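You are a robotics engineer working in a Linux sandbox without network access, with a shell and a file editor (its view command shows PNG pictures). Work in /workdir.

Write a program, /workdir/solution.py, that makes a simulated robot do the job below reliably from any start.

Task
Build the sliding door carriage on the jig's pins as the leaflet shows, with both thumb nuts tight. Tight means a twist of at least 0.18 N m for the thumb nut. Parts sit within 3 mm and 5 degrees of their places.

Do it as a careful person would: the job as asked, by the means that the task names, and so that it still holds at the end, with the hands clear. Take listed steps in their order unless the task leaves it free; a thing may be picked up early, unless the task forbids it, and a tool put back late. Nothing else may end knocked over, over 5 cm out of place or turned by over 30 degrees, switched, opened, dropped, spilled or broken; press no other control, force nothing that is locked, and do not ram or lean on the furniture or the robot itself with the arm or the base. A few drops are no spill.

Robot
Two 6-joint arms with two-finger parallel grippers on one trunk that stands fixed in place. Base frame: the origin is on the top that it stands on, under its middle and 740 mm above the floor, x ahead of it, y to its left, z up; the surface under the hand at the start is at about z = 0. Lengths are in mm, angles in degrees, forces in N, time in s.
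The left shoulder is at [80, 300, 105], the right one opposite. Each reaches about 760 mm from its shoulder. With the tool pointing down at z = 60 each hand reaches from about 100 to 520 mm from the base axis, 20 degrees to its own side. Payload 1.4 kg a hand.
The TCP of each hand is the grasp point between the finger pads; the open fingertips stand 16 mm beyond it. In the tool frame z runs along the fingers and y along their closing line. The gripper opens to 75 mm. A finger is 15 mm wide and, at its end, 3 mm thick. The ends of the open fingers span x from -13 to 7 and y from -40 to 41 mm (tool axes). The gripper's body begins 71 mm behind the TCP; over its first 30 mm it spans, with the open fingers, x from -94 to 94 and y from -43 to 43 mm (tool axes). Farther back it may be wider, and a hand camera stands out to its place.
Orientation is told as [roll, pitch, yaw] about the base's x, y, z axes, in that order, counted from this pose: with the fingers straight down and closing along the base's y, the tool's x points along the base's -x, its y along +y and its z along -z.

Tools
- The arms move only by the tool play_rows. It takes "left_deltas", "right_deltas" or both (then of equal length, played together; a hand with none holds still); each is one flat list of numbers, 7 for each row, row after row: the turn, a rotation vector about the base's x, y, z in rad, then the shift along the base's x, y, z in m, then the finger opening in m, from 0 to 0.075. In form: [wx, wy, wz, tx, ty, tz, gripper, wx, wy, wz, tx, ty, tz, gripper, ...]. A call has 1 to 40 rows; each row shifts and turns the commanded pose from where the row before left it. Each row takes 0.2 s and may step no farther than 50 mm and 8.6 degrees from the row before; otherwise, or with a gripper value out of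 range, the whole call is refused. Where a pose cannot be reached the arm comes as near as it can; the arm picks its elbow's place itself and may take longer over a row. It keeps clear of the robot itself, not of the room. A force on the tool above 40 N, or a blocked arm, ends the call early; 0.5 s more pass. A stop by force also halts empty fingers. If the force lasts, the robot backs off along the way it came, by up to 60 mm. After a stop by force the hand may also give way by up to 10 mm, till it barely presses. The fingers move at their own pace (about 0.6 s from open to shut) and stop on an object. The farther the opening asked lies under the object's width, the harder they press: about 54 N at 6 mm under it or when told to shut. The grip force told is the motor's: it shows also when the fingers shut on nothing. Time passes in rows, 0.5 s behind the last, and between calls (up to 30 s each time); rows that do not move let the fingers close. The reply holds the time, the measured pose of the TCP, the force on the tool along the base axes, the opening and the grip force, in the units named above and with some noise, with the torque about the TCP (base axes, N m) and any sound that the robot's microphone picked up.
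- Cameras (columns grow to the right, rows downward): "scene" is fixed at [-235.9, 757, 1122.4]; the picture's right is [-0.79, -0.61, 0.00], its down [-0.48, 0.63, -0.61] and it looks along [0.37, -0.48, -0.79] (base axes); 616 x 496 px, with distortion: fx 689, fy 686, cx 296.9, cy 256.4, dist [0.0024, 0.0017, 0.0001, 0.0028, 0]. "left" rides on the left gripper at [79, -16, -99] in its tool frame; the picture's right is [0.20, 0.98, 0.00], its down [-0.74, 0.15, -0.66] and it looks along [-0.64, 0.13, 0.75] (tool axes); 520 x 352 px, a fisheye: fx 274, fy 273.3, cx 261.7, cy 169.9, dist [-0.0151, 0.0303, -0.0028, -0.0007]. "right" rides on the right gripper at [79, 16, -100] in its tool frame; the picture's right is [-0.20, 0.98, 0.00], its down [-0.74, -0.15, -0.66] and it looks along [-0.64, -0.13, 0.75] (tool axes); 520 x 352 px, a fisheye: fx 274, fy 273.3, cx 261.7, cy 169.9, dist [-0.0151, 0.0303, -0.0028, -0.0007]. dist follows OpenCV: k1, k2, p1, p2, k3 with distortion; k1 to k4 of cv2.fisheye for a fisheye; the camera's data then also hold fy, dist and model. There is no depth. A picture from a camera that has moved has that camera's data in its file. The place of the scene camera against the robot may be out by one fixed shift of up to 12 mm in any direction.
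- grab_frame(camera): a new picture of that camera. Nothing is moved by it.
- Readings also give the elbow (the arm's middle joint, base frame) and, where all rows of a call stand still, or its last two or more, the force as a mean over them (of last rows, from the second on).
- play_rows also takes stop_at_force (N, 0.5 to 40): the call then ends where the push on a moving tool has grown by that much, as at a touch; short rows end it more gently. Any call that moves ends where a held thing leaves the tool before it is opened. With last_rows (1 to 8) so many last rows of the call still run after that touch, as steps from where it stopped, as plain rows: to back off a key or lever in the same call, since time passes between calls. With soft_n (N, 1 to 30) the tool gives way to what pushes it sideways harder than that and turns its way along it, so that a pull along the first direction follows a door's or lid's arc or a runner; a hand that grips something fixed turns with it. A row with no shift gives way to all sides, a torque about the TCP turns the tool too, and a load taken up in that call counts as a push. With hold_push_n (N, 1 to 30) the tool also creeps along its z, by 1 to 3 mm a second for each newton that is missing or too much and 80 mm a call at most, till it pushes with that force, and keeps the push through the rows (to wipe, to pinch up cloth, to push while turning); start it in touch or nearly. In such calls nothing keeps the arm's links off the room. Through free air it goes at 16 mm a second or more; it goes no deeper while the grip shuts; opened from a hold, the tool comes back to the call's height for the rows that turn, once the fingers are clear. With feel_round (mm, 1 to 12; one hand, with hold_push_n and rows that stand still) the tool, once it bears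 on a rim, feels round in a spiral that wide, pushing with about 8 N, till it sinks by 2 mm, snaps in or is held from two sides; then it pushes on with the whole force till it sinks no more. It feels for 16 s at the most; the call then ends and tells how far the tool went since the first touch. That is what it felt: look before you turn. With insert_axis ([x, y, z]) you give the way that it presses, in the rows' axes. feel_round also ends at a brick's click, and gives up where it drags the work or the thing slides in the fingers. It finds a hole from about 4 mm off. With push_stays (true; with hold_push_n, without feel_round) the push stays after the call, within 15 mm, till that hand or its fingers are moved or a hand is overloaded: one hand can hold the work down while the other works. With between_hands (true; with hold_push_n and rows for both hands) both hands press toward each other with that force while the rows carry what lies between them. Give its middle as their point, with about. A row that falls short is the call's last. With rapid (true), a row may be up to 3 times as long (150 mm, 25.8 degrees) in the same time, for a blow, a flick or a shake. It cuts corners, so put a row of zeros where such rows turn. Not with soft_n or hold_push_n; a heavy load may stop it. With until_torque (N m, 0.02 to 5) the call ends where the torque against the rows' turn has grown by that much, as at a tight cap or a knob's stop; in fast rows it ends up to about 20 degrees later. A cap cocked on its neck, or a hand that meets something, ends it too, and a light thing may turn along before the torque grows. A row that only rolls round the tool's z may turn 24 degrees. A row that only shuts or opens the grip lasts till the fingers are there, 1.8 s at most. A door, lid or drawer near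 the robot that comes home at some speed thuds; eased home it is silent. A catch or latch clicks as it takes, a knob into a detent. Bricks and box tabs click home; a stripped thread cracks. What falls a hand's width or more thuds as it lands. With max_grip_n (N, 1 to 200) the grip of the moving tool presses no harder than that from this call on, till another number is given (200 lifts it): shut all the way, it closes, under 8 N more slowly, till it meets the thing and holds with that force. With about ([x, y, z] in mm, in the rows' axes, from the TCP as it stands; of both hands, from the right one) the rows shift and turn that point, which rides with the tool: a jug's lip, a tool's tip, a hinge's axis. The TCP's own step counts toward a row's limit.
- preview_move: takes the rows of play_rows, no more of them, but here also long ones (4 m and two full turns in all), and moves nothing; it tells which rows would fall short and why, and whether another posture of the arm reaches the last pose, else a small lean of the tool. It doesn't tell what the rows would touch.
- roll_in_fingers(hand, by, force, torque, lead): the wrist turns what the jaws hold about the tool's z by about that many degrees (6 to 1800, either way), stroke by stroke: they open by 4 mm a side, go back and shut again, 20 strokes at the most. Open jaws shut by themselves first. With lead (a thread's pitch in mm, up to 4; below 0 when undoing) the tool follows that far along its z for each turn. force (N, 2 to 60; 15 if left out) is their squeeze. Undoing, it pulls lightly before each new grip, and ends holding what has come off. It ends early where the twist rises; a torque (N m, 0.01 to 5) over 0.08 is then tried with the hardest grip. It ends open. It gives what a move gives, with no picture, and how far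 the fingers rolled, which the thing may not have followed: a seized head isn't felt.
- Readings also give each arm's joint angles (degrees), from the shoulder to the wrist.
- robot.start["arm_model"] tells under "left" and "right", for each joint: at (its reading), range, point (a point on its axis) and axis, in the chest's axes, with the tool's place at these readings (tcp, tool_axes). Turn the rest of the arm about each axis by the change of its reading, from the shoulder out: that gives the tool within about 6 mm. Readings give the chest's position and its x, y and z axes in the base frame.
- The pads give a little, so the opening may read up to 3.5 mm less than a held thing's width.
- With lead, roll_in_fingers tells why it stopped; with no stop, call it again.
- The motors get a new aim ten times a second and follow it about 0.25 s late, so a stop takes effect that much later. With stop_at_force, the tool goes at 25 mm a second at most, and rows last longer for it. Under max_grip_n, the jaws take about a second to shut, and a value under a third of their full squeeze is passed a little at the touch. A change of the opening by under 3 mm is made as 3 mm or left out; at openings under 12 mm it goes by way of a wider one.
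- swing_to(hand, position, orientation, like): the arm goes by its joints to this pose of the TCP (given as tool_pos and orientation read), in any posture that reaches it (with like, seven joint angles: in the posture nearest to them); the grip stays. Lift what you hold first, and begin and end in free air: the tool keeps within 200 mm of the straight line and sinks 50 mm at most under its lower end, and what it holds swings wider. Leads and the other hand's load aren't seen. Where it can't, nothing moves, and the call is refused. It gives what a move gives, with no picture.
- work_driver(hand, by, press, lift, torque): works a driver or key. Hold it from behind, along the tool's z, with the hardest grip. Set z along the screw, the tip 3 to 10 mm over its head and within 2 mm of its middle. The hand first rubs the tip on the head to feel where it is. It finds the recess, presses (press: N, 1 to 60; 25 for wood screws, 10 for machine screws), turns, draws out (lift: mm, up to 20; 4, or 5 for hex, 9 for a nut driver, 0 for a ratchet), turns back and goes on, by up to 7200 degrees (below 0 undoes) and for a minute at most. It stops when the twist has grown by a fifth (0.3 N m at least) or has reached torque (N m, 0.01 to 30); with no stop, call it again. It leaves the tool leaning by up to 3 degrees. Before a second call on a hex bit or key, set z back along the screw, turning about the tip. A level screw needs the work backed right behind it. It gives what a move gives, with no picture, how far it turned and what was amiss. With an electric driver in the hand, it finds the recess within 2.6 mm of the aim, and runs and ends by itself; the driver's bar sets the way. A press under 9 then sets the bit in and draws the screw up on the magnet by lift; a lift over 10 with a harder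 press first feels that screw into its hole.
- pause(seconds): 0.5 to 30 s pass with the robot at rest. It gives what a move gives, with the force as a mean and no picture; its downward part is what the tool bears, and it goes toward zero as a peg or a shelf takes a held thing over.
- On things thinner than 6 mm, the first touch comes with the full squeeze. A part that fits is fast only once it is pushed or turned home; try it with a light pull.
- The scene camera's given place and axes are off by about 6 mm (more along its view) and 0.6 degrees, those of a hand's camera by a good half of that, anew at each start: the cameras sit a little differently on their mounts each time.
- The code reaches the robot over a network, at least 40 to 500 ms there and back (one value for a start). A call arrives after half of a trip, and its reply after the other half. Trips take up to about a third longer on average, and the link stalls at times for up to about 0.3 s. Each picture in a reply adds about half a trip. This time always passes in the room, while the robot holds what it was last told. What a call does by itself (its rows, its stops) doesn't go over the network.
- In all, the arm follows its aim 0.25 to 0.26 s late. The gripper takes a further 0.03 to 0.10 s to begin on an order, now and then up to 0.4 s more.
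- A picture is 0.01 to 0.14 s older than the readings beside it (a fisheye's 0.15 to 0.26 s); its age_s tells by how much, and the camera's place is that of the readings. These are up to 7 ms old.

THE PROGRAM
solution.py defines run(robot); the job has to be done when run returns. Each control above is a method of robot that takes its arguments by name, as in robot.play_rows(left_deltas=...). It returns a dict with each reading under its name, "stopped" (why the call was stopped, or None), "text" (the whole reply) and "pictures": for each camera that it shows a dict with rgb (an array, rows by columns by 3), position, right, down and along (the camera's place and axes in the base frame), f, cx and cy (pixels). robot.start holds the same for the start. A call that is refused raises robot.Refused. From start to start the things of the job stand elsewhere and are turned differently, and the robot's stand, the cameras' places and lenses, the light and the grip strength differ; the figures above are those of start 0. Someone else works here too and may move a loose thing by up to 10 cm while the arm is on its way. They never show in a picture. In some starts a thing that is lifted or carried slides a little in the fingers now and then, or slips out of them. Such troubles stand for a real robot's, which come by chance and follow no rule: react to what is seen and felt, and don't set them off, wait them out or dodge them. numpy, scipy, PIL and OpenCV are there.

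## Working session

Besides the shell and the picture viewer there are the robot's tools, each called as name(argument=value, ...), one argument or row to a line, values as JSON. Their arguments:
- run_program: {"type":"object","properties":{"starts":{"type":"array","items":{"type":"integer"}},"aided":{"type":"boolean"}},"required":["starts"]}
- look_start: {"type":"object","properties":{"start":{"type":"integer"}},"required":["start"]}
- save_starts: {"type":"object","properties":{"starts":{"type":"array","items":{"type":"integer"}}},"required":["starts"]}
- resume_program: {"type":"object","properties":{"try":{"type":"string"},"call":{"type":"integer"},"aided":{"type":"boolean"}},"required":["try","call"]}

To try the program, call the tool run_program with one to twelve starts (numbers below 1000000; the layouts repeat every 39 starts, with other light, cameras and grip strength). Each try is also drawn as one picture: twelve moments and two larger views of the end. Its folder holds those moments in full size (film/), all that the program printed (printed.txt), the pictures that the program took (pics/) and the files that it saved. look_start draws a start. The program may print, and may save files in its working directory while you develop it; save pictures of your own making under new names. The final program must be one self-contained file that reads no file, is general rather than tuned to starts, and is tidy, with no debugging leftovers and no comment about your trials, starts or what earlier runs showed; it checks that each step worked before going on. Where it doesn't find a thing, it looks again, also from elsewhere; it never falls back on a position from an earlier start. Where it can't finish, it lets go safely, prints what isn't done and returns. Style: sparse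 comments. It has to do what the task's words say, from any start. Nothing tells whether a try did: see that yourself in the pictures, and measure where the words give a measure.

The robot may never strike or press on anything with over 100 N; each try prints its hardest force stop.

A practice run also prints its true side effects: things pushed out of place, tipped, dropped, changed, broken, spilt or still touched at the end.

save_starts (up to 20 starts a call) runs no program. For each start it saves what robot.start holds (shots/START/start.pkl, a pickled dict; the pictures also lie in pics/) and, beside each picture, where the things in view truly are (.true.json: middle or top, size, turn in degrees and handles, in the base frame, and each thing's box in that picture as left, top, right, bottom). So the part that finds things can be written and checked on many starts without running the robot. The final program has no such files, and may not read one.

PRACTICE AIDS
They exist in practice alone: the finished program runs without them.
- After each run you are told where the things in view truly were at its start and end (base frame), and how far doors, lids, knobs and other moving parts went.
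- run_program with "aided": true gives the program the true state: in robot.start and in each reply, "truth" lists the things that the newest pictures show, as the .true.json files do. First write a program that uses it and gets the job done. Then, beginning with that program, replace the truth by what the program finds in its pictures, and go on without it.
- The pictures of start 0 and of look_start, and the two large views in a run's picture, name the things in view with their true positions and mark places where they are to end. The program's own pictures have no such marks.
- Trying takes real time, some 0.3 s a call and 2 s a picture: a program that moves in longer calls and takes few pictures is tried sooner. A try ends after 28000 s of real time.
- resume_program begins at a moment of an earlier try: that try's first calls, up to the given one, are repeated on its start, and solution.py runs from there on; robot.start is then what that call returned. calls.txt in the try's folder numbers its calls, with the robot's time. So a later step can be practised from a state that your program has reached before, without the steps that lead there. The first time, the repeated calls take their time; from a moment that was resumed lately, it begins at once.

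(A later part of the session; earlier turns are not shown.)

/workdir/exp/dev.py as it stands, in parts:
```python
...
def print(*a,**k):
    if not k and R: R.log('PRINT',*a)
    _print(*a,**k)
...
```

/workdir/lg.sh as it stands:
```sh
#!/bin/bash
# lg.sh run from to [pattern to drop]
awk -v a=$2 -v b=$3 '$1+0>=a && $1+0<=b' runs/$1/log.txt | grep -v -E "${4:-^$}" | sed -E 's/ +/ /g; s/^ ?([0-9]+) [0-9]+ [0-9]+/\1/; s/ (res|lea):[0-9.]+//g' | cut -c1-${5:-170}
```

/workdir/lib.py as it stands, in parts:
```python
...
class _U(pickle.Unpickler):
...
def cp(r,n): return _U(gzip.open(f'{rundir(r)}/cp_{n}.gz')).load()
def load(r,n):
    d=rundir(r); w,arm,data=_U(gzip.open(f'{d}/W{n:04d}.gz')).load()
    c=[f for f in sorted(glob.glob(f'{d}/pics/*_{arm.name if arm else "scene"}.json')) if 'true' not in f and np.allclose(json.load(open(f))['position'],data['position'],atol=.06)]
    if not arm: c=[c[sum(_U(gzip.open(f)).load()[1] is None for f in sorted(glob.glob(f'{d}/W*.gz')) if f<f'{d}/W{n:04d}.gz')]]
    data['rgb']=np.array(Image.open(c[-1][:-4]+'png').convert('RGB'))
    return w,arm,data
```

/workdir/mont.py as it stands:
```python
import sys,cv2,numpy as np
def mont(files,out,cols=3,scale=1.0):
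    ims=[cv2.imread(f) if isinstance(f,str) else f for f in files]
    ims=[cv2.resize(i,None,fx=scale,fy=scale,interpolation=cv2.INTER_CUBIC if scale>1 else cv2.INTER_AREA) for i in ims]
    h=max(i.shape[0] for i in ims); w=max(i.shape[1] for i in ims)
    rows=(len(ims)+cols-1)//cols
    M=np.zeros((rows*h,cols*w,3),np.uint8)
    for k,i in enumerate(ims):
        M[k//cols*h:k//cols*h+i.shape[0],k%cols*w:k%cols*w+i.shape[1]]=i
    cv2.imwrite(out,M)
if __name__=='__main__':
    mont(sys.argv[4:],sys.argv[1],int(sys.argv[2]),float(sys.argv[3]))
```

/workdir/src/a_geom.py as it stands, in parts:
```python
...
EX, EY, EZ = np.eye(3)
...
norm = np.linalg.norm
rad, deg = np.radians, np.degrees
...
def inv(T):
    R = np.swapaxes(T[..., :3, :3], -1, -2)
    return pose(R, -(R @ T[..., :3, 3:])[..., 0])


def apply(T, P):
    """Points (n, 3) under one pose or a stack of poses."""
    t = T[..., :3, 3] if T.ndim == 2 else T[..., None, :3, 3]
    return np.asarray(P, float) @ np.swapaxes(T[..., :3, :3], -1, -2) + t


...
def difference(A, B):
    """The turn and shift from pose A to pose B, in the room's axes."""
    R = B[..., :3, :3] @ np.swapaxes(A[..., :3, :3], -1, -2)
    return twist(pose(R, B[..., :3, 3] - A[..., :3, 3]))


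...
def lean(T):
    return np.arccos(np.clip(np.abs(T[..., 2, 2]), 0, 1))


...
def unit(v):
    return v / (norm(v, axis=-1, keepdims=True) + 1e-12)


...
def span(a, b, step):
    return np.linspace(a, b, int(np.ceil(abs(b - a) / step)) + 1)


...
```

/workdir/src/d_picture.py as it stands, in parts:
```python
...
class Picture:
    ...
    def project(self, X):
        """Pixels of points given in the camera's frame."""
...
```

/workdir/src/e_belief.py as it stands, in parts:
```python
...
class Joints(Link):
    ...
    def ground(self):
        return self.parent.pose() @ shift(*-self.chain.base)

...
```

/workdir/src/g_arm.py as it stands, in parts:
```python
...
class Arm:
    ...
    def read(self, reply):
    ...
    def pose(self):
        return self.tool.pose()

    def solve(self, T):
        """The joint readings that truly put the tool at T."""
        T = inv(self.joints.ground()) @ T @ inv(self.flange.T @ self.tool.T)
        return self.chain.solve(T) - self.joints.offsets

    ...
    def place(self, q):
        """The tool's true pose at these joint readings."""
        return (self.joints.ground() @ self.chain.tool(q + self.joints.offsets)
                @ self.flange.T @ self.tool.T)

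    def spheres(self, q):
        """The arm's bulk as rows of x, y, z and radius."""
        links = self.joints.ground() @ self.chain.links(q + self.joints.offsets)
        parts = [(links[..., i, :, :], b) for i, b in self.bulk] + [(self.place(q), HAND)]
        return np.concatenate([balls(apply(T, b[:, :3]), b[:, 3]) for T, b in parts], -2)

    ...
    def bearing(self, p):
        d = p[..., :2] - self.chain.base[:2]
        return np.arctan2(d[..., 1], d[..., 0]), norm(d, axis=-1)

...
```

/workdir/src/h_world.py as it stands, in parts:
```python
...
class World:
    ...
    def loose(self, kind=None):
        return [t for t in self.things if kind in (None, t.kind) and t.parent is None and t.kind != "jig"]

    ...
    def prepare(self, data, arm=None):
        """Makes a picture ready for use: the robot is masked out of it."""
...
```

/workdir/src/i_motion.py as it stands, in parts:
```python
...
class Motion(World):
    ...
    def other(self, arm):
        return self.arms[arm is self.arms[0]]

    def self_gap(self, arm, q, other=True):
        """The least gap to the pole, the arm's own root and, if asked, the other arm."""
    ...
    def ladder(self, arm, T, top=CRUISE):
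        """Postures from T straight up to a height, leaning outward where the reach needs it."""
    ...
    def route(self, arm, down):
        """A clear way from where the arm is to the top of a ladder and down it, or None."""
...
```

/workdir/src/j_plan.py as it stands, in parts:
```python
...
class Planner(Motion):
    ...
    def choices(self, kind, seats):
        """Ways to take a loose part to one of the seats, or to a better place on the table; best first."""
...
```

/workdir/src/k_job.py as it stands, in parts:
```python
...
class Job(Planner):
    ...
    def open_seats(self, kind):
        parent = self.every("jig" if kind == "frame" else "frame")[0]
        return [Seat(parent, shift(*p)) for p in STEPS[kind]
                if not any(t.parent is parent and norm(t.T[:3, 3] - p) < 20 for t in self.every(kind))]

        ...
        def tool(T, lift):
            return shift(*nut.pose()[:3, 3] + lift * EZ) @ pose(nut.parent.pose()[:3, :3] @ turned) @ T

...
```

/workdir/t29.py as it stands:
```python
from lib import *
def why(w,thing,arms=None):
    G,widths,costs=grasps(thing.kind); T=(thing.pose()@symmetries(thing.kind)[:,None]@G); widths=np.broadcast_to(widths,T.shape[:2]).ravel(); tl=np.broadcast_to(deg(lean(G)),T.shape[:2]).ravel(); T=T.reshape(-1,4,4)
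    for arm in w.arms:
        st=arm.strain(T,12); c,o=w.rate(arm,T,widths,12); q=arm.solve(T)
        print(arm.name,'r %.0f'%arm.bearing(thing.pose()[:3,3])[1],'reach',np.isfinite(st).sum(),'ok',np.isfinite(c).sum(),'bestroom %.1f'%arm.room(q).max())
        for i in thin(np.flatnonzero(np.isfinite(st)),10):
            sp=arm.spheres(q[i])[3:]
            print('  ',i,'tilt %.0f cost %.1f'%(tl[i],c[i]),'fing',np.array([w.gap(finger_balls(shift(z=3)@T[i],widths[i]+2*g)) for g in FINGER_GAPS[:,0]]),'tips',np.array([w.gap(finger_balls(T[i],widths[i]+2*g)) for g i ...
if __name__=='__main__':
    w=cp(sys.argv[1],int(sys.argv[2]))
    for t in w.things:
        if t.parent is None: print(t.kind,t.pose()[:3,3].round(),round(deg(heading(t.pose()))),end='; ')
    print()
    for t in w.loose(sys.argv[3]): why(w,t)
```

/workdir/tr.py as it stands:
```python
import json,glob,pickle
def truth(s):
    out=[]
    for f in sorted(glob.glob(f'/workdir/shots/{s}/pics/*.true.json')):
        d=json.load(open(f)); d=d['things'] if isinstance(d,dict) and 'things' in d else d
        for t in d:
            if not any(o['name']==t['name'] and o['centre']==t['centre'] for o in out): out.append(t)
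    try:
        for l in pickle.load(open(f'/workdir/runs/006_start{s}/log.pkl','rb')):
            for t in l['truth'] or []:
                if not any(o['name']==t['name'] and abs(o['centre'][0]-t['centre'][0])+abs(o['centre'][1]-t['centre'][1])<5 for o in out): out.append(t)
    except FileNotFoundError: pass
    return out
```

```bash
cd /workdir && export OMP_NUM_THREADS=1 OPENBLAS_NUM_THREADS=1; d=runs/020_start37; python3 mont.py v/m.png 3 0.62 $d/L0357.jpg $d/L0359.jpg $d/L0362.jpg $d/L0364.jpg $d/L0367.jpg $d/L0384.jpg; cat > t35.py <<'E'
from lib import *
for n in (357,359,362,364,367,380,384,388,393,395,398,405,407,409,412):
    w,arm,data=load('020_start37',n)
    print(n,deg(arm.joints.read).round(0),'off',deg(arm.joints.offsets).round(1),'lag',difference(arm.aim,arm.reading)[3:].round(),'age %.2f'%data.get('age_s',-1),'F',arm.force.round())
E
python3 t35.py
```

```text
357 [30. 62. 24. 57. 91.  4.] off [-0.   0.8  0.4  3.4 -1.  -4. ] lag [2. 1. 3.] age 0.21 F [-2. -2.  0.]
359 [30. 57. 42. 43. 91.  5.] off [-0.6  3.  -2.   4.   0.3 -5.6] lag [ -2.  -2. -13.] age 0.22 F [4. 2. 0.]
362 [41. 44. 49. 47. 91.  5.] off [-0.6  3.  -2.   4.   0.3 -5.6] lag [1. 1. 1.] age 0.23 F [1. 1. 0.]
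364 [31. 54. 40. 46. 91.  5.] off [-0.6  2.9 -2.1  4.2  0.3 -5.6] lag [-2.  1. -1.] age 0.21 F [2. 1. 0.]
367 [41. 43. 51. 46. 91.  5.] off [-0.6  3.  -2.5  4.6  0.1 -5.5] lag [-0. -1.  2.] age 0.20 F [2. 1. 1.]
380 [21. 42. 51. 46. 91.  5.] off [-0.5  3.2 -2.3  4.2  0.2 -5.5] lag [ 1. -0.  2.] age 0.20 F [-0.  0. -0.]
384 [-33.  25.  76.  69.  90. -83.] off [-0.5  3.2 -2.3  4.2  0.2 -5.5] lag [-2.  1.  0.] age 0.23 F [-1. -0.  0.]
388 [ 50.   9.  94.  71.  92. -81.] off [-0.6  2.7 -2.2  4.5  0.1 -5.6] lag [ 2.  1. -1.] age 0.20 F [1. 0. 0.]
393 [42. 19. 77. 49. 92.  6.] off [-0.7  3.1 -2.7  4.5 -0.1 -5.5] lag [1. 0. 1.] age 0.21 F [0. 0. 0.]
395 [31. 57. 35. 49. 91.  5.] off [-0.7  3.1 -2.7  4.5 -0.1 -5.5] lag [-1. -0. -2.] age 0.20 F [-3. -2. -2.]
398 [41. 43. 50. 46. 91.  5.] off [-0.6  3.1 -2.7  4.6 -0.2 -5.5] lag [1. 0. 1.] age 0.21 F [2. 2. 1.]
405 [41. 44. 49. 47. 91.  5.] off [-0.6  3.2 -2.7  4.4 -0.1 -5.5] lag [ 2. -0.  2.] age 0.20 F [1. 1. 0.]
407 [41. 19. 77. 49. 91.  5.] off [-0.6  3.2 -2.5  4.2 -0.1 -5.5] lag [1. 0. 0.] age 0.22 F [ 1.  0. -1.]
409 [31. 53. 41. 47. 91.  5.] off [-0.6  3.4 -2.7  4.2 -0.1 -5.4] lag [-0.  1. -4.] age 0.23 F [2. 2. 1.]
412 [41. 43. 51. 46. 91.  5.] off [-0.6  3.4 -2.8  4.3 -0.1 -5.4] lag [-0. -0. -1.] age 0.20 F [-2. -2. -2.]
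```

View /workdir/v/m.png

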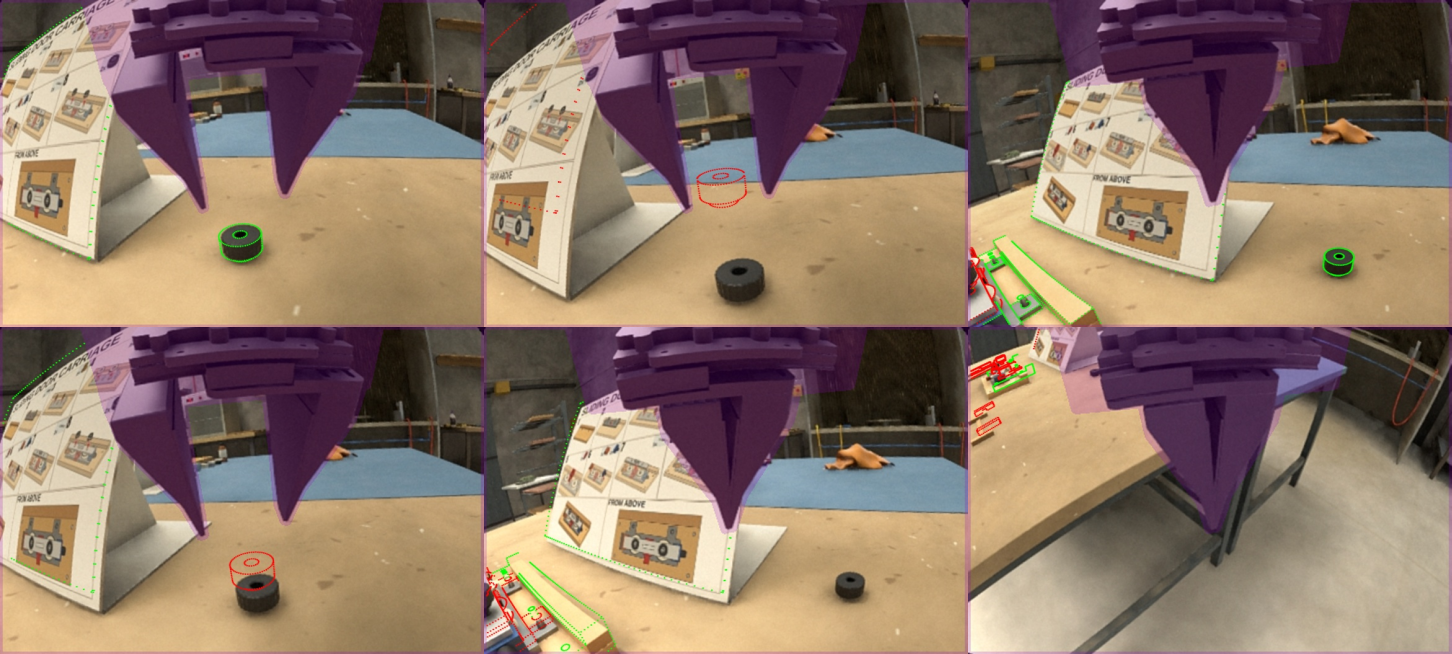

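```bash
cd /workdir && cat > solution.py <<'E'
import numpy as np, cv2
np.set_printoptions(precision=1,suppress=True,linewidth=200)
def nut(p):
    g=p['rgb'].astype(float).mean(2)[::-1,::-1]
    m=(g<60).astype(np.uint8); m[:215]=0; m[:,:180]=0; m[:,400:]=0
    n,l,s,c=cv2.connectedComponentsWithStats(m)
    return c[1+s[1:,4].argmax()] if n>1 else None
def show(robot,n):
    for i in range(n):
        r=robot.grab_frame(camera='right'); p=r['pictures']['right']
        print(' ',r.get('time'),np.array(p['position']),p.get('age_s'),nut(p),r.get('right_tool_pos'))
def run(robot):
    s=robot.start; print(s['time'],s['right_tool_pos'],s['right_joint angles'])
    show(robot,6)
    r=robot.pause(seconds=2); print(r['time'],r['right_tool_pos'],r['right_joint angles']); show(robot,1)
    for dz in (8,-8):
        r=robot.play_rows(right_deltas=[0,0,0,0,0,dz/1000,0.044]*3+[0,0,0,0,0,0,0.044]); print('move',dz,r['time'],r['right_tool_pos'],r['right_joint angles']); show(robot,4)
E
ls runs | tail -3
```

```text
020_start27
020_start37
020_start38
```

resume_program(
  try="020_start37",
  call=358,
)

```text
start 37: the program ran to its end; ended at 505 s after 18 calls; force stops 0; side effects: none; picture: runs/021_start37/film.png
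truly, at the start (base frame, mm): carriage frame middle [156.0, 611.0, 22.0], turned 43.0 degrees; axle bush middle [321.0, 428.0, 10.0], turned -67.0 degrees; grooved door wheel middle [410.0, 480.0, 8.0], turned 167.0 degrees; axle bush middle [147.0, 255.0, 10.0], turned 91.0 degrees; grooved door wheel middle [275.0, 91.0, 8.0], turned 47.0 degrees; anti-jump block middle [200.0, 62.0, 9.0], turned -157.0 degrees; end buffer middle [393.0, 123.0, 9.0], turned -94.0 degrees; track wiper middle [495.0, 573.0, 9.0], turned 4.0 degrees; cover bar middle [463.0, 34.0, 9.0], turned -95.0 degrees; thumb nut middle [247.0, 287.0, 8.0], turned 171.0 degrees; thumb nut middle [589.0, -1.0, 8.0], turned 45.0 degrees; leaflet middle [630.0, 314.0, 133.0], turned -89.0 degrees
truly, at the end (base frame, mm): carriage frame middle [382.0, 270.0, 40.0], turned -90.0 degrees; axle bush middle [369.0, 313.0, 36.0], turned -68.0 degrees; grooved door wheel middle [369.0, 227.0, 36.0], turned 77.0 degrees; grooved door wheel middle [369.0, 313.0, 36.0], turned 151.0 degrees; anti-jump block middle [361.0, 270.0, 35.0], turned -90.0 degrees; end buffer middle [370.0, 184.0, 35.0], turned -90.0 degrees; track wiper middle [369.0, 353.0, 35.0], turned -90.0 degrees; cover bar middle [369.0, 270.0, 54.0], turned -90.0 degrees; thumb nut middle [370.0, 227.0, 65.0], turned -159.0 degrees; thumb nut middle [589.0, -1.0, 8.0], turned 45.0 degrees; leaflet middle [630.0, 314.0, 133.0], turned -89.0 degrees
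494.5 [581.7, 7.0, 51.4] [30.4, 57.3, 0.0, 41.7, 43.4, 91.0, 4.8]
  None [461.4 -33.6  78.5] 0.212 [278.  311.9] None
  None [463.4 -32.3  87.6] 0.201 [279.8 321. ] None
  None [465.3 -31.4  88.6] 0.2 [284.5 341.5] None
  None [465.3 -31.4  88.7] 0.199 [279.8 319.8] None
  None [465.3 -31.4  88.7] 0.225 [275.8 301.6] None
  None [465.3 -31.4  88.8] 0.218 [271.2 281.6] None
498.9 [583.2, 8.0, 58.9] [30.4, 56.4, 0.0, 42.2, 42.7, 91.0, 4.8]
  None [464.1 -32.   87.3] 0.225 [265.6 247.7] None
move 8 500.6 [584.3, 9.3, 96.2] [30.5, 56.5, 0.0, 34.4, 48.6, 91.0, 4.9]
  None [464.6 -31.3 120.7] 0.203 [274.3 310.4] None
  None [464.6 -31.4 120.8] 0.195 [274.8 310.9] None
  None [464.6 -31.4 120.8] 0.218 [274.6 311.2] None
  None [464.6 -31.4 120.8] 0.22 [274.6 311.2] None
move -8 503.2 [584.9, 9.4, 67.4] [30.4, 55.6, 0.0, 42.2, 42.3, 91.0, 4.9]
  None [465.  -31.   93.1] 0.208 [268.3 265. ] None
  None [465. -31.  93.] 0.224 [269.4 271. ] None
  None [465. -31.  93.] 0.216 [268.2 263.4] None
  None [465. -31.  93.] 0.195 [269.4 270.8] None
```

```bash
cd /workdir && ls runs/021_start37/pics | tail -34 | grep png | tr '\n' ' '; tail -19 runs/021_start37/calls.txt | tr '\n' ';'; python3 - <<'E'
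import cv2,glob,numpy as np
f=sorted(glob.glob('/workdir/runs/021_start37/pics/*right.png'))[-15:]
im=[cv2.rotate(cv2.imread(x),cv2.ROTATE_180)[:,100:400] for x in f]
cv2.imwrite('/workdir/v/m.png',np.vstack([np.hstack(im[:5]),np.hstack(im[5:10])]))
E
```

```text
402_right.png 403_right.png 404_right.png 405_right.png 406_right.png 407_right.png 409_right.png 411_right.png 412_right.png 413_right.png 414_right.png 417_right.png 418_right.png 419_right.png 420_right.png 358 494.5 s play_rows;359 494.7 s grab_frame;360 495.0 s grab_frame;361 495.3 s grab_frame;362 495.6 s grab_frame;363 495.8 s grab_frame;364 496.1 s grab_frame;365 498.9 s pause;366 499.0 s grab_frame;367 500.6 s play_rows;368 500.8 s grab_frame;369 501.0 s grab_frame;370 501.3 s grab_frame;371 501.6 s grab_frame;372 503.2 s play_rows;373 503.4 s grab_frame;374 503.6 s grab_frame;375 503.9 s grab_frame;376 504.4 s grab_frame;
```

View /workdir/v/m.png

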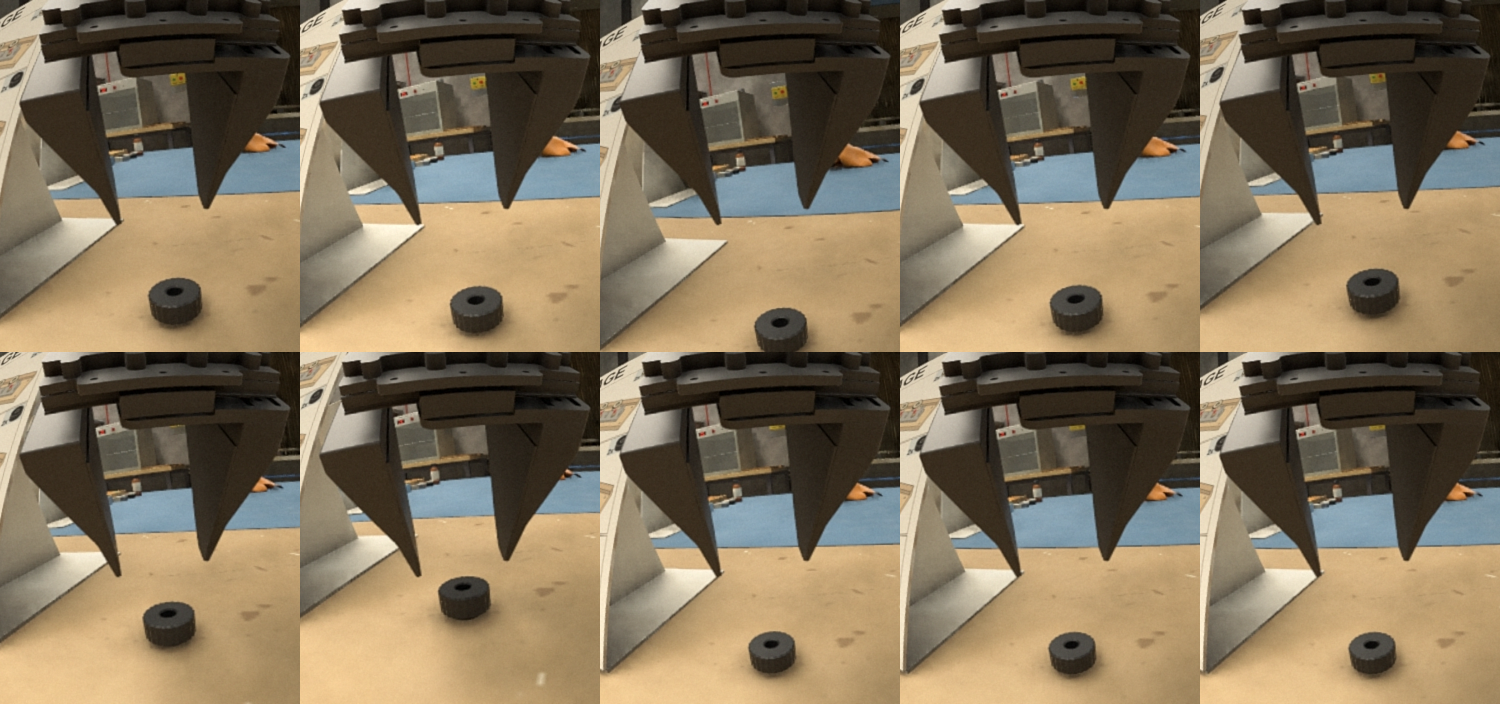

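```bash
cd /workdir && export OMP_NUM_THREADS=1 OPENBLAS_NUM_THREADS=1; cat > t36.py <<'E'
from lib import *
from lib import _U
rows=[]
for r in sorted(glob.glob('/workdir/runs/020_*')):
    fs=sorted(glob.glob(r+'/W*.gz')); prev=None
    m={}
    for f in fs:
        w,arm,data=_U(gzip.open(f)).load()
        if prev is not None:
            pa,pw,row=prev; a=[x for x in w.arms if x.name==pa.name][0]
            d=difference(pa.place(pa.joints.read),a.joints.ground()@a.chain.tool(pa.joints.read+a.joints.offsets)@a.flange.T@pa.tool.T)
            rows.append(row+[norm(d[3:]),deg(norm(d[:3]))]); prev=None
        if not arm: continue
        p=apply(inv(arm.reading),np.array(data['position'])); m.setdefault(arm.name,inv(arm.reading)@arm.lens.T)
        mount=np.array([79,-16*arm.side,-99.5])
        prev=(arm,w,[int(r.split('start')[1]),int(f[-7:-3]),arm.bearing(arm.pose()[:3,3])[1],deg(arm.joints.read[2]),*p*(1,-arm.side,1),arm.side])
R=np.array(rows); 
for s in set(R[:,0]):
    for sd in (1,-1):
        k=(R[:,0]==s)&(R[:,7]==sd); R[k,4:7]-=np.median(R[k,4:7],0)
R[:,4]=norm(R[:,4:7],axis=1); R=R[R[:,1]>40]
for lo,hi in ((0,250),(250,350),(350,420),(420,480),(480,540),(540,700)):
    k=(R[:,2]>lo)&(R[:,2]<=hi); print(lo,hi,k.sum(),'moving',np.percentile(R[k,4],[50,90,98,100]),'update mm',np.percentile(R[k,8],[50,90,98,100]))
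for lo,hi in ((0,28),(28,35),(35,45),(45,60),(60,80),(80,200)):
    k=(R[:,3]>lo)&(R[:,3]<=hi); print('q3',lo,hi,k.sum(),'moving',np.percentile(R[k,4],[50,90,98,100]),'update mm',np.percentile(R[k,8],[50,90,98,100]))
print(R[(R[:,8]>6)|(R[:,4]>2.5)][:,[0,1,2,3,4,8,9]].round(1)[:40].tolist())
E
python3 t36.py
```

```text
0 250 162 moving [0.58 1.65 2.48 2.77] update mm [0.07 0.36 1.09 2.36]
250 350 195 moving [0.55 1.48 1.95 2.68] update mm [0.06 0.25 0.63 4.72]
350 420 194 moving [0.51 1.3  1.78 2.33] update mm [0.06 0.41 1.01 2.06]
420 480 103 moving [0.61 1.43 2.05 2.91] update mm [0.1  0.23 0.75 1.49]
480 540 81 moving [0.61 1.4  1.86 2.03] update mm [0.12 0.43 1.05 1.7 ]
540 700 163 moving [0.46 1.33 2.39 5.82] update mm [ 0.06  0.27  1.33 17.27]
q3 0 28 4 moving [0.83 4.36 5.53 5.82] update mm [ 0.57 12.27 16.27 17.27]
q3 28 35 12 moving [0.55 1.46 1.83 1.93] update mm [0.09 0.21 0.22 0.22]
q3 35 45 99 moving [0.46 1.13 2.38 4.13] update mm [0.08 0.36 1.29 2.17]
q3 45 60 136 moving [0.44 1.16 1.46 2.43] update mm [0.06 0.3  0.71 2.9 ]
q3 60 80 191 moving [0.63 1.57 2.07 2.91] update mm [0.1  0.39 0.91 2.06]
q3 80 200 456 moving [0.55 1.45 2.32 2.77] update mm [0.06 0.3  0.95 4.72]
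[[37.0, 357.0, 597.8, 23.9, 5.8, 17.3, 1.1], [37.0, 359.0, 590.7, 41.6, 4.1, 0.0, 0.0], [37.0, 386.0, 420.4, 75.9, 2.9, 1.5, 0.2], [37.0, 388.0, 333.3, 93.9, 2.7, 1.0, 0.3], [38.0, 186.0, 189.3, 115.1, 2.7, 0.0, 0.0], [38.0, 355.0, 189.5, 115.0, 2.7, 0.0, 0.0], [38.0, 514.0, 190.1, 114.5, 2.8, 0.1, 0.0]]
```

```bash
cd /workdir && export OMP_NUM_THREADS=1 OPENBLAS_NUM_THREADS=1; python3 t29.py 020_start27 275 wiper | head -14 | cut -c1-330; python3 - <<'E'
from lib import *
import json
t=json.load(open(glob.glob('/workdir/shots/27/pics/*scene*true*')[0]))
for x in (t if isinstance(t,list) else t['things']):
    if 'wiper' in x['name']: print(x)
w=cp('020_start27',275); th=w.loose('wiper')[0]; a=w.arms[0]
for c in w.choices('wiper',w.open_seats('wiper')):
    if c.arm is a: T=th.pose()@c.grasp; print(T,c.grasp,deg(a.solve(T))); break
E
```

```text
bar [ 213. -379.    0.] 118; wiper [153. 292.   0.] -122; buffer [ 334. -378.    0.] -62; nut [ 486. -324.   -0.] 0; jig [376.  69.   0.] -90; nut [515. 703.   0.] 0; 
left r 94 reach 48 ok 1 bestroom 28.7
   0 tilt 24 cost inf fing [8. 5. 3. 2.] tips [8. 5. 3. 2.] bulk 30 46 -35
   11 tilt 12 cost inf fing [5.14 2.33 1.19 1.19] tips [ 5.  2.  0. -1.] bulk 30 58 -17
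   16 tilt 29 cost inf fing [8. 5. 3. 2.] tips [8. 5. 3. 2.] bulk 30 48 -40
   23 tilt 8 cost inf fing [8. 5. 3. 2.] tips [8. 5. 3. 2.] bulk 30 58 -48
   34 tilt 16 cost inf fing [8. 5. 3. 2.] tips [8. 5. 3. 2.] bulk 30 58 -40
   42 tilt 0 cost inf fing [8. 5. 3. 2.] tips [8. 5. 3. 2.] bulk 30 58 -32
   47 tilt 35 cost inf fing [8. 5. 3. 2.] tips [8. 5. 3. 2.] bulk 30 33 -55
   60 tilt 24 cost inf fing [8. 5. 3. 2.] tips [8. 5. 3. 2.] bulk 30 43 -39
   71 tilt 12 cost inf fing [8. 5. 3. 2.] tips [8. 5. 3. 2.] bulk 30 58 -1
   76 tilt 29 cost inf fing [8. 5. 3. 2.] tips [8. 5. 3. 2.] bulk 30 45 -38
right r 599 reach 8 ok 8 bestroom 16.8
   17 tilt 35 cost 0.2 fing [8. 5. 3. 2.] tips [8. 5. 3. 2.] bulk 30 34 52
{'name': 'track wiper', 'centre': [160.0, 296.0, 9.0], 'size': [31.0, 40.0, 18.0], 'yaw': -122.0, 'tilt': 0, 'foot_top_z': [0.0, 18.0], 'box': [301, 336, 325, 361]}
[[ -0.49  -0.85  -0.22 165.24]
 [ -0.77   0.53  -0.34 311.11]
 [  0.41  -0.    -0.91  21.49]
 [  0.     0.     0.     1.  ]] [[  0.91  -0.     0.41 -22.59]
 [ -0.    -1.    -0.     0.  ]
 [  0.41   0.    -0.91  21.46]
 [  0.     0.     0.     1.  ]] [-31.75  -3.36 141.18  61.95  81.55  25.7 ]
```

```bash
cd /workdir && export OMP_NUM_THREADS=1 OPENBLAS_NUM_THREADS=1; cat > t34.py <<'E'
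from lib import *
import lib
lib.TILTS=rad([-40,-33,-24, -12, 0, 8, 16, 23, 29, 35, 40, 45])
class FR:
    def preview_move(s,**k): return {'text':''}
w=cp('020_start27',275)
for a in w.arms: a.robot=FR()
cs=w.choices('wiper',w.open_seats('wiper'))
for c in cs:
    arm=c.arm; o=w.other(arm); T=c.thing.pose()@c.grasp
    if arm.name!='left': continue
    arm.width=c.opening
    q=w.ladder(arm,T)
    print('%.2f'%c.cost,arm.name,'tilt %.0f w%.0f'%(deg(lean(c.grasp)),c.width),c.seat.parent is None,deg(q[0]),'own',w.self_gap(arm,q,False),w.route(arm,q[::-1][:-3]) is not None)
E
python3 t34.py
```

```text
6.14 left tilt 24 w40 False [-31.75  -3.36 141.18  61.95  81.55  25.7 ] own [4.13 7.23 8.08 5.45 6.34 3.95 3.72] True
7.02 left tilt 33 w40 False [-34.45   6.81 137.2   64.69  79.34  21.7 ] own [6.41 8.27 7.84 9.97 9.65 4.6  4.39] True
7.21 left tilt 24 w40 True [-31.75  -3.36 141.18  61.95  81.55  25.7 ] own [4.13 7.23 8.08 5.45 6.34 3.95 3.72] True
7.87 left tilt 40 w40 False [-36.01  14.54 134.06  67.17  77.95  18.93] own [ 9.42  7.26  7.52 10.23 10.02  5.1   4.91] True
8.08 left tilt 33 w40 True [-34.45   6.81 137.2   64.69  79.34  21.7 ] own [6.41 8.27 7.84 9.97 9.65 4.6  4.39] True
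8.61 left tilt 40 w34 False [-34.19  10.99 137.8   66.63  76.83  20.41] own [ 4.62  3.41  3.72  2.91  0.99 -2.71] False
8.93 left tilt 40 w40 True [-36.01  14.54 134.06  67.17  77.95  18.93] own [ 9.42  7.26  7.52 10.23 10.02  5.1   4.91] True
9.66 left tilt 40 w34 True [-34.19  10.99 137.8   66.63  76.83  20.41] own [ 4.62  3.41  3.72  2.91  0.99 -2.71] False
```

```bash
cd /workdir && export OMP_NUM_THREADS=1 OPENBLAS_NUM_THREADS=1; cat > t37.py <<'E'
from lib import *
from lib import _U
best=[]
for r in ('020_start27','020_start38','020_start25'):
  for f in sorted(glob.glob(f'/workdir/runs/{r}/W*.gz'))[8:]:
    w,arm,data=_U(gzip.open(f)).load()
    if not arm: continue
    o=w.other(arm); c=apply(inv(arm.camera.pose()),o.joints.ground()[:3,3]+o.chain.base+60*EZ)
    if c[2]>0.72*norm(c) and abs(c[0])>0.2*norm(c): best.append((norm(c),r,int(f[-7:-3])))
best.sort(); ims=[]
for d,r,n in best[:8:2]:
    w,arm,data=load(r,n); p=w.prepare(data,arm); o=w.other(arm); v=inv(arm.camera.pose())
    s=4; a=cv2.resize((255*(data['rgb'][...,::-1]/255)**.55).astype(np.uint8),None,fx=s,fy=s,interpolation=cv2.INTER_CUBIC)
    S=o.spheres(o.joints.read)
    for *c,rr in S[:4]:
        c=apply(v,c); x=unit(np.cross(c,EX)); y=np.cross(unit(c),x); t=span(0,6.28,.1)[:,None]
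        for u in p.project(c+rr*(np.cos(t)*x+np.sin(t)*y)): cv2.circle(a,tuple(((u+.5)*s).astype(int)),1,(0,255,0),-1)
    u=(p.project(apply(v,S[1,:3]))*s).astype(int); a=np.pad(a,((300,300),(300,300),(0,0)))[u[1]:u[1]+600,u[0]+100:u[0]+500]
    ims.append(cv2.rotate(a,cv2.ROTATE_180)); print(d,r,n,deg(o.joints.read))
cv2.imwrite('v/m.png',np.hstack(ims))
E
python3 t37.py
```

```text
201.1635524600738 020_start38 541 [145.35  28.34  71.78  75.42  91.98 -88.99]
257.9576851275864 020_start25 95 [-69.15  -7.   106.95  79.5   91.58  -1.96]
262.48902609459003 020_start25 71 [ 19.16  -6.12 105.65  80.6   88.98   4.37]
263.29344847629386 020_start25 105 [-69.15  -7.   106.95  79.5   91.58  -1.96]
```

View /workdir/v/m.png

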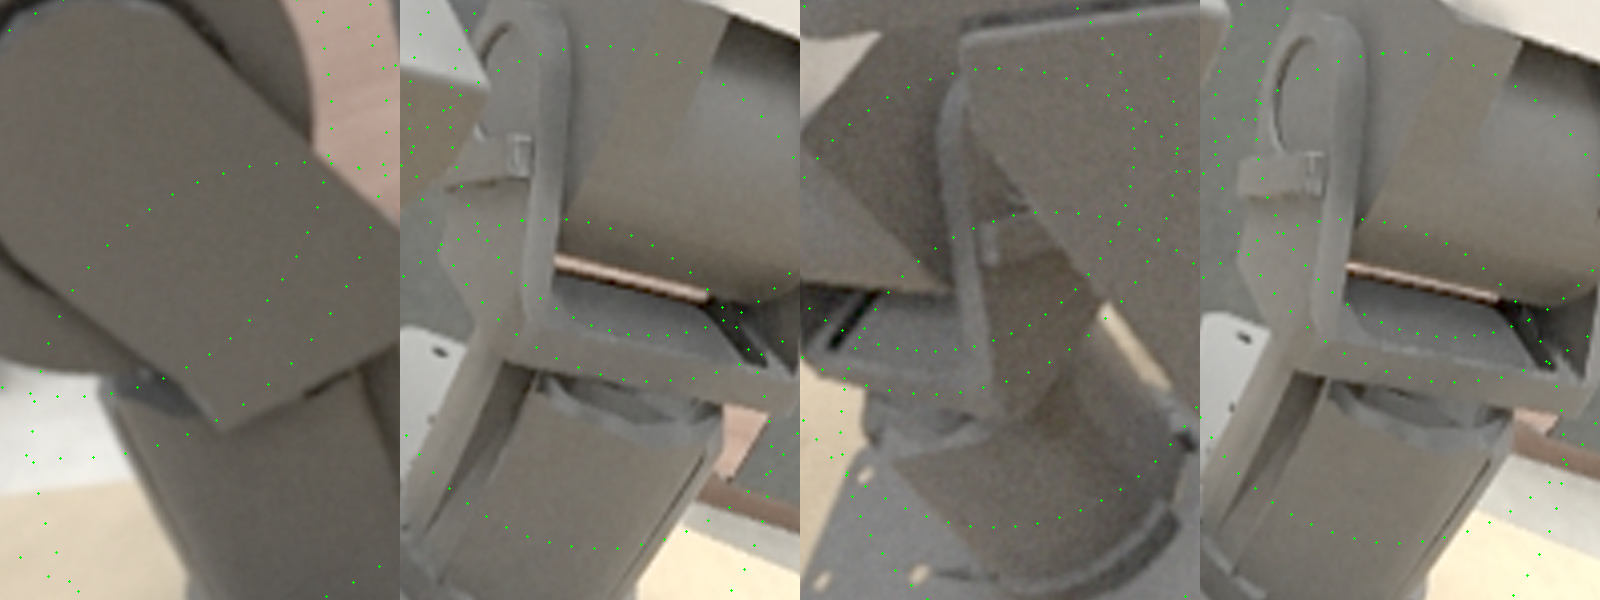

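```bash
cd /workdir && export OMP_NUM_THREADS=1 OPENBLAS_NUM_THREADS=1; cat src/d_*.py | sed -n 1,110p; ./lg.sh 020_start25 305 345 'at |descen' | head -30
```

```text
# ---------------------------------------------------------------- pictures

# Red and blue against green, as multiples of the table top's; range of brightness; leeway.
COLOURS = {
    "table": (1, 1, 0.55, 1.08, 1), "plywood": (0.98, 0.98, 1.17, 1.45, 1),
    "beech": (1.04, 0.96, 0.9, 1.22, 1), "paper": (0.9, 1.19, 0.9, 1.4, 1),
    "brass": (1.12, 0.5, 0.4, 1.25, 1.4), "red": (2.1, 1.16, 0.33, 0.72, 2.5),
    "orange": (1.38, 0.77, 0.55, 1.05, 1.4), "blue": (0.6, 1.87, 0.4, 0.95, 2.2),
    "white": (0.88, 1.23, 0.6, 1.55, 1), "aluminium": (0.86, 1.28, 0.78, 1.6, 1),
    "steel": (0.85, 1.28, 0.5, 1.25, 1), "felt": (0.92, 1.23, 0.45, 0.9, 1),
    "black": (0.9, 1.22, 0.15, 0.58, 1),
}
TABLE_TINT = np.array([1.15, 1.0, 0.76])


def ridges(rgb, blur):
    """Edge strength in eight directions, less that of the surroundings."""
    soft = cv2.GaussianBlur(rgb, (0, 0), 0.7)
    gx, gy = cv2.Sobel(soft, -1, 1, 0) / 8, cv2.Sobel(soft, -1, 0, 1) / 8
    xx, xy, yy = (cv2.transform(p, np.ones((1, 3))) for p in (gx * gx, gx * gy, gy * gy))
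    power = np.float32([(xx + yy) / 2 + np.cos(a) * (xx - yy) / 2 + np.sin(a) * xy
                        for a in np.float32(np.arange(8) * np.pi / 4)])
    g = np.sqrt(np.maximum(power, 0))
    g = np.maximum(g - 0.7 * np.roll(g, 4, 0) - 1, 0)
    return np.array([cv2.GaussianBlur(e, (0, 0), blur) - 0.7 * cv2.blur(e, (int(8 * blur) | 1,) * 2)
                     for e in g / (g + 5)]) * np.float32(np.hypot(1, blur / 1.2))


def direction(normals):
    return np.round(np.arctan2(normals[..., 1], normals[..., 0]) * 8 / np.pi).astype(int) % 8


class Picture:
    """One camera picture with its lens; T is the camera's pose as read."""

    def __init__(self, data):
        self.rgb = np.asarray(data["rgb"], np.float32)
        self.h, self.w = self.rgb.shape[:2]
        self.f = np.array([data["f"], data.get("fy", data["f"])])
        self.c = np.array([data["cx"], data["cy"]])
        self.k = np.r_[data.get("dist", []), np.zeros(5)]
        self.fisheye = data.get("model") == "fisheye"
        axes = np.transpose([data["right"], data["down"], data["along"]])
        self.T = pose(orthonormal(axes), data["position"])
        self.light = cv2.GaussianBlur(((self.rgb + 1) / 256) ** 2.2, (0, 0), 0.6)
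        self.hidden = np.pad(np.zeros((self.h - 6, self.w - 6), np.uint8), 3, constant_values=1)
        self._ridges, self._colours = {}, {}

    def _radial(self, t2):
        k = self.k
        if self.fisheye:
            return 1 + t2 * (k[0] + t2 * (k[1] + t2 * (k[2] + t2 * k[3])))
        return 1 + t2 * (k[0] + t2 * (k[1] + t2 * k[4]))

    def _distort(self, a, b):
        r2, k = a * a + b * b, self.k
        scale = self._radial(r2) + 2 * (k[2] * b + k[3] * a)
        return a * scale + k[3] * r2, b * scale + k[2] * r2

    def project(self, X):
        """Pixels of points given in the camera's frame."""
        x, y, z = X[..., 0], X[..., 1], X[..., 2]
        if self.fisheye:
            r = np.sqrt(x * x + y * y) + 1e-9
            t = np.minimum(np.arctan2(r, z), 1.7)
            scale = t * self._radial(t * t) / r
            a, b = x * scale, y * scale
        else:
            a, b = self._distort(*(np.clip(v / np.maximum(z, 1e-3), -2, 2) for v in (x, y)))
        return np.stack([a * self.f[0] + self.c[0], b * self.f[1] + self.c[1]], -1)

    def slopes(self, uv):
        """How steeply the rays through these pixels rise, roughly."""
        d = (uv - self.c) / self.f
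        r = norm(d, axis=1, keepdims=True) + 1e-9
        return unit(np.c_[d, r / np.tan(r) if self.fisheye else r ** 0]) @ self.T[2, :3]

    def cover(self, X, margin):
        """Marks the outline of a convex set of points as hidden."""
        corners = cv2.convexHull(np.round(self.project(X)).astype(np.int32))
        cv2.fillConvexPoly(self.hidden, corners, 1)
        cv2.polylines(self.hidden, [corners], True, 1, 2 * margin + 1)

    def resample(self, image, uv):
        return cv2.remap(image, uv.astype(np.float32), None, cv2.INTER_LINEAR,
                         borderMode=cv2.BORDER_REPLICATE)

    def _index(self, uv):
        u = np.clip(uv[..., 0] + 0.5, 0, self.w - 1).astype(int)
        return np.clip(uv[..., 1] + 0.5, 0, self.h - 1).astype(int), u

    def clear(self, uv):
        return self.hidden[self._index(uv)] == 0

    def lookup(self, image, uv, unseen, layer=()):
        index = self._index(uv)
        return np.where(self.hidden[index], unseen, image[layer + index])

    def trace(self, T, P, tangents):
        """Pixels and normals of edge points, and the pixels that 1 mm of edge takes up."""
        uv = self.project(apply(T, P))
        d = (self.project(apply(T, P + 0.1 * tangents)) - uv) * 10
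        return uv, unit(d[:, ::-1] * (-1, 1)), norm(d, axis=1)

    def sensitivity(self, T, P):
        """Pixel motion (n, 2, 6) per twist of the points' frame."""
        steps = np.r_[[1e-4] * 3, [1e-2] * 3]
        moved = self.project(apply(T @ nudge(np.diag(steps)), P)) - self.project(apply(T, P))
        return np.moveaxis(moved, 0, -1) / steps

306 look l jig:0.90 fra:0.77 bar:0.79 blo:0.92 buf:0.91 whe:0.84 whe:0.83 nut:0.72 held [-0.04 -0.4 0.07 -0.69 -0.05 0.22]
306 insert block 12
314 home
319 homed -0.6
320 grip 70.0 -> 70.0 [-0.7 0.1 -0.2] 0.1
322 look l jig:0.88 fra:0.75 bar:0.73 blo:0.95 buf:0.90 whe:0.87 whe:0.71 nut:0.66 
322 PUT block [-0.08 0.22 7.95] tilt 0.1 yaw 0.1
322 CHECKPOINT wiper
323 look s jig:0.77 fra:0.59 bar:0.75 blo:0.82 buf:0.86 whe:0.81 whe:0.90 nut:0.77 
325 look l jig:0.82 fra:0.74 bar:0.79 blo:0.91 whe:0.83 whe:0.91 nut:0.85 
327 look l jig:0.68 whe:0.67 
328 look s jig:0.80 fra:0.70 bar:0.78 blo:0.85 buf:0.86 whe:0.88 whe:0.85 nut:0.77 nut:0.78 
331 plant wiper [-166. 39. 0.] -130 
331 look l jig:0.78 fra:0.63 bar:0.68 blo:0.75 whe:0.69 whe:0.52 nut:0.65 nut:0.88 wip:0.84 
331 PRINT Mishap while fitting the wiper: no clear way for the left arm
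331 plan wiper 1.92 right [-165.5 38.6 0. ] tilt 12 w34/50 RELAY [ 281. -151. 0.]
333 PRINT Mishap while fitting the wiper: no clear way for the right arm
339 look l wip:0.92 
342 look l wip:0.91 
```

```bash
cd /workdir && export OMP_NUM_THREADS=1 OPENBLAS_NUM_THREADS=1; grep -E "wiper" runs/020_start25/log.txt | cut -c1-150 | head -12; python3 - <<'E'
import json,glob
t=json.load(open(glob.glob('/workdir/shots/25/pics/*scene*true*')[0]))
print([(x['name'],x['centre']) for x in (t if isinstance(t,list) else t['things'])])
E
d=runs/020_start25; python3 mont.py v/m.png 2 0.8 $d/L0331.jpg $d/L0339.jpg
```

```text
 322   531   67 CHECKPOINT wiper
 331   557   80   plant wiper [-166.   39.    0.] -130 
 331   557   81 plan wiper 1.13 left [-165.5   38.6    0. ] tilt 8 w34/50 seat [-77.   0.   8.]
 331   557   81 PRINT Mishap while fitting the wiper: no clear way for the left arm
 331   557   81 plan wiper 1.92 right [-165.5   38.6    0. ] tilt 12 w34/50 RELAY [ 281. -151.    0.]
 333   566   84 PRINT Mishap while fitting the wiper: no clear way for the right arm
 333   566   84 plan wiper 2.24 left [-165.5   38.6    0. ] tilt 29 w34/50 seat [-77.   0.   8.]
 339   583   85 plan wiper 2.10 left [-165.    38.4    0. ] tilt 29 w34/50 seat [-77.   0.   8.]
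 357   620   86 insert wiper 12
 368   633   87 PUT wiper [-76.79   0.38   7.91] tilt 0.1 yaw 0.2
[('carriage frame', [201.0, -178.0, 22.0]), ('axle bush', [234.0, 181.0, 10.0]), ('grooved door wheel', [159.0, 142.0, 8.0]), ('axle bush', [608.0, 88.0, 10.0]), ('grooved door wheel', [653.0, -179.0, 8.0]), ('anti-jump block', [509.0, 110.0, 9.0]), ('end buffer', [378.0, -112.0, 9.0]), ('track wiper', [-159.0, 45.0, 9.0]), ('cover bar', [517.0, -54.0, 15.0]), ('thumb nut', [138.0, 62.0, 8.0]), ('thumb nut', [387.0, 2.0, 8.0]), ('leaflet', [417.0, 358.0, 133.0])]
```

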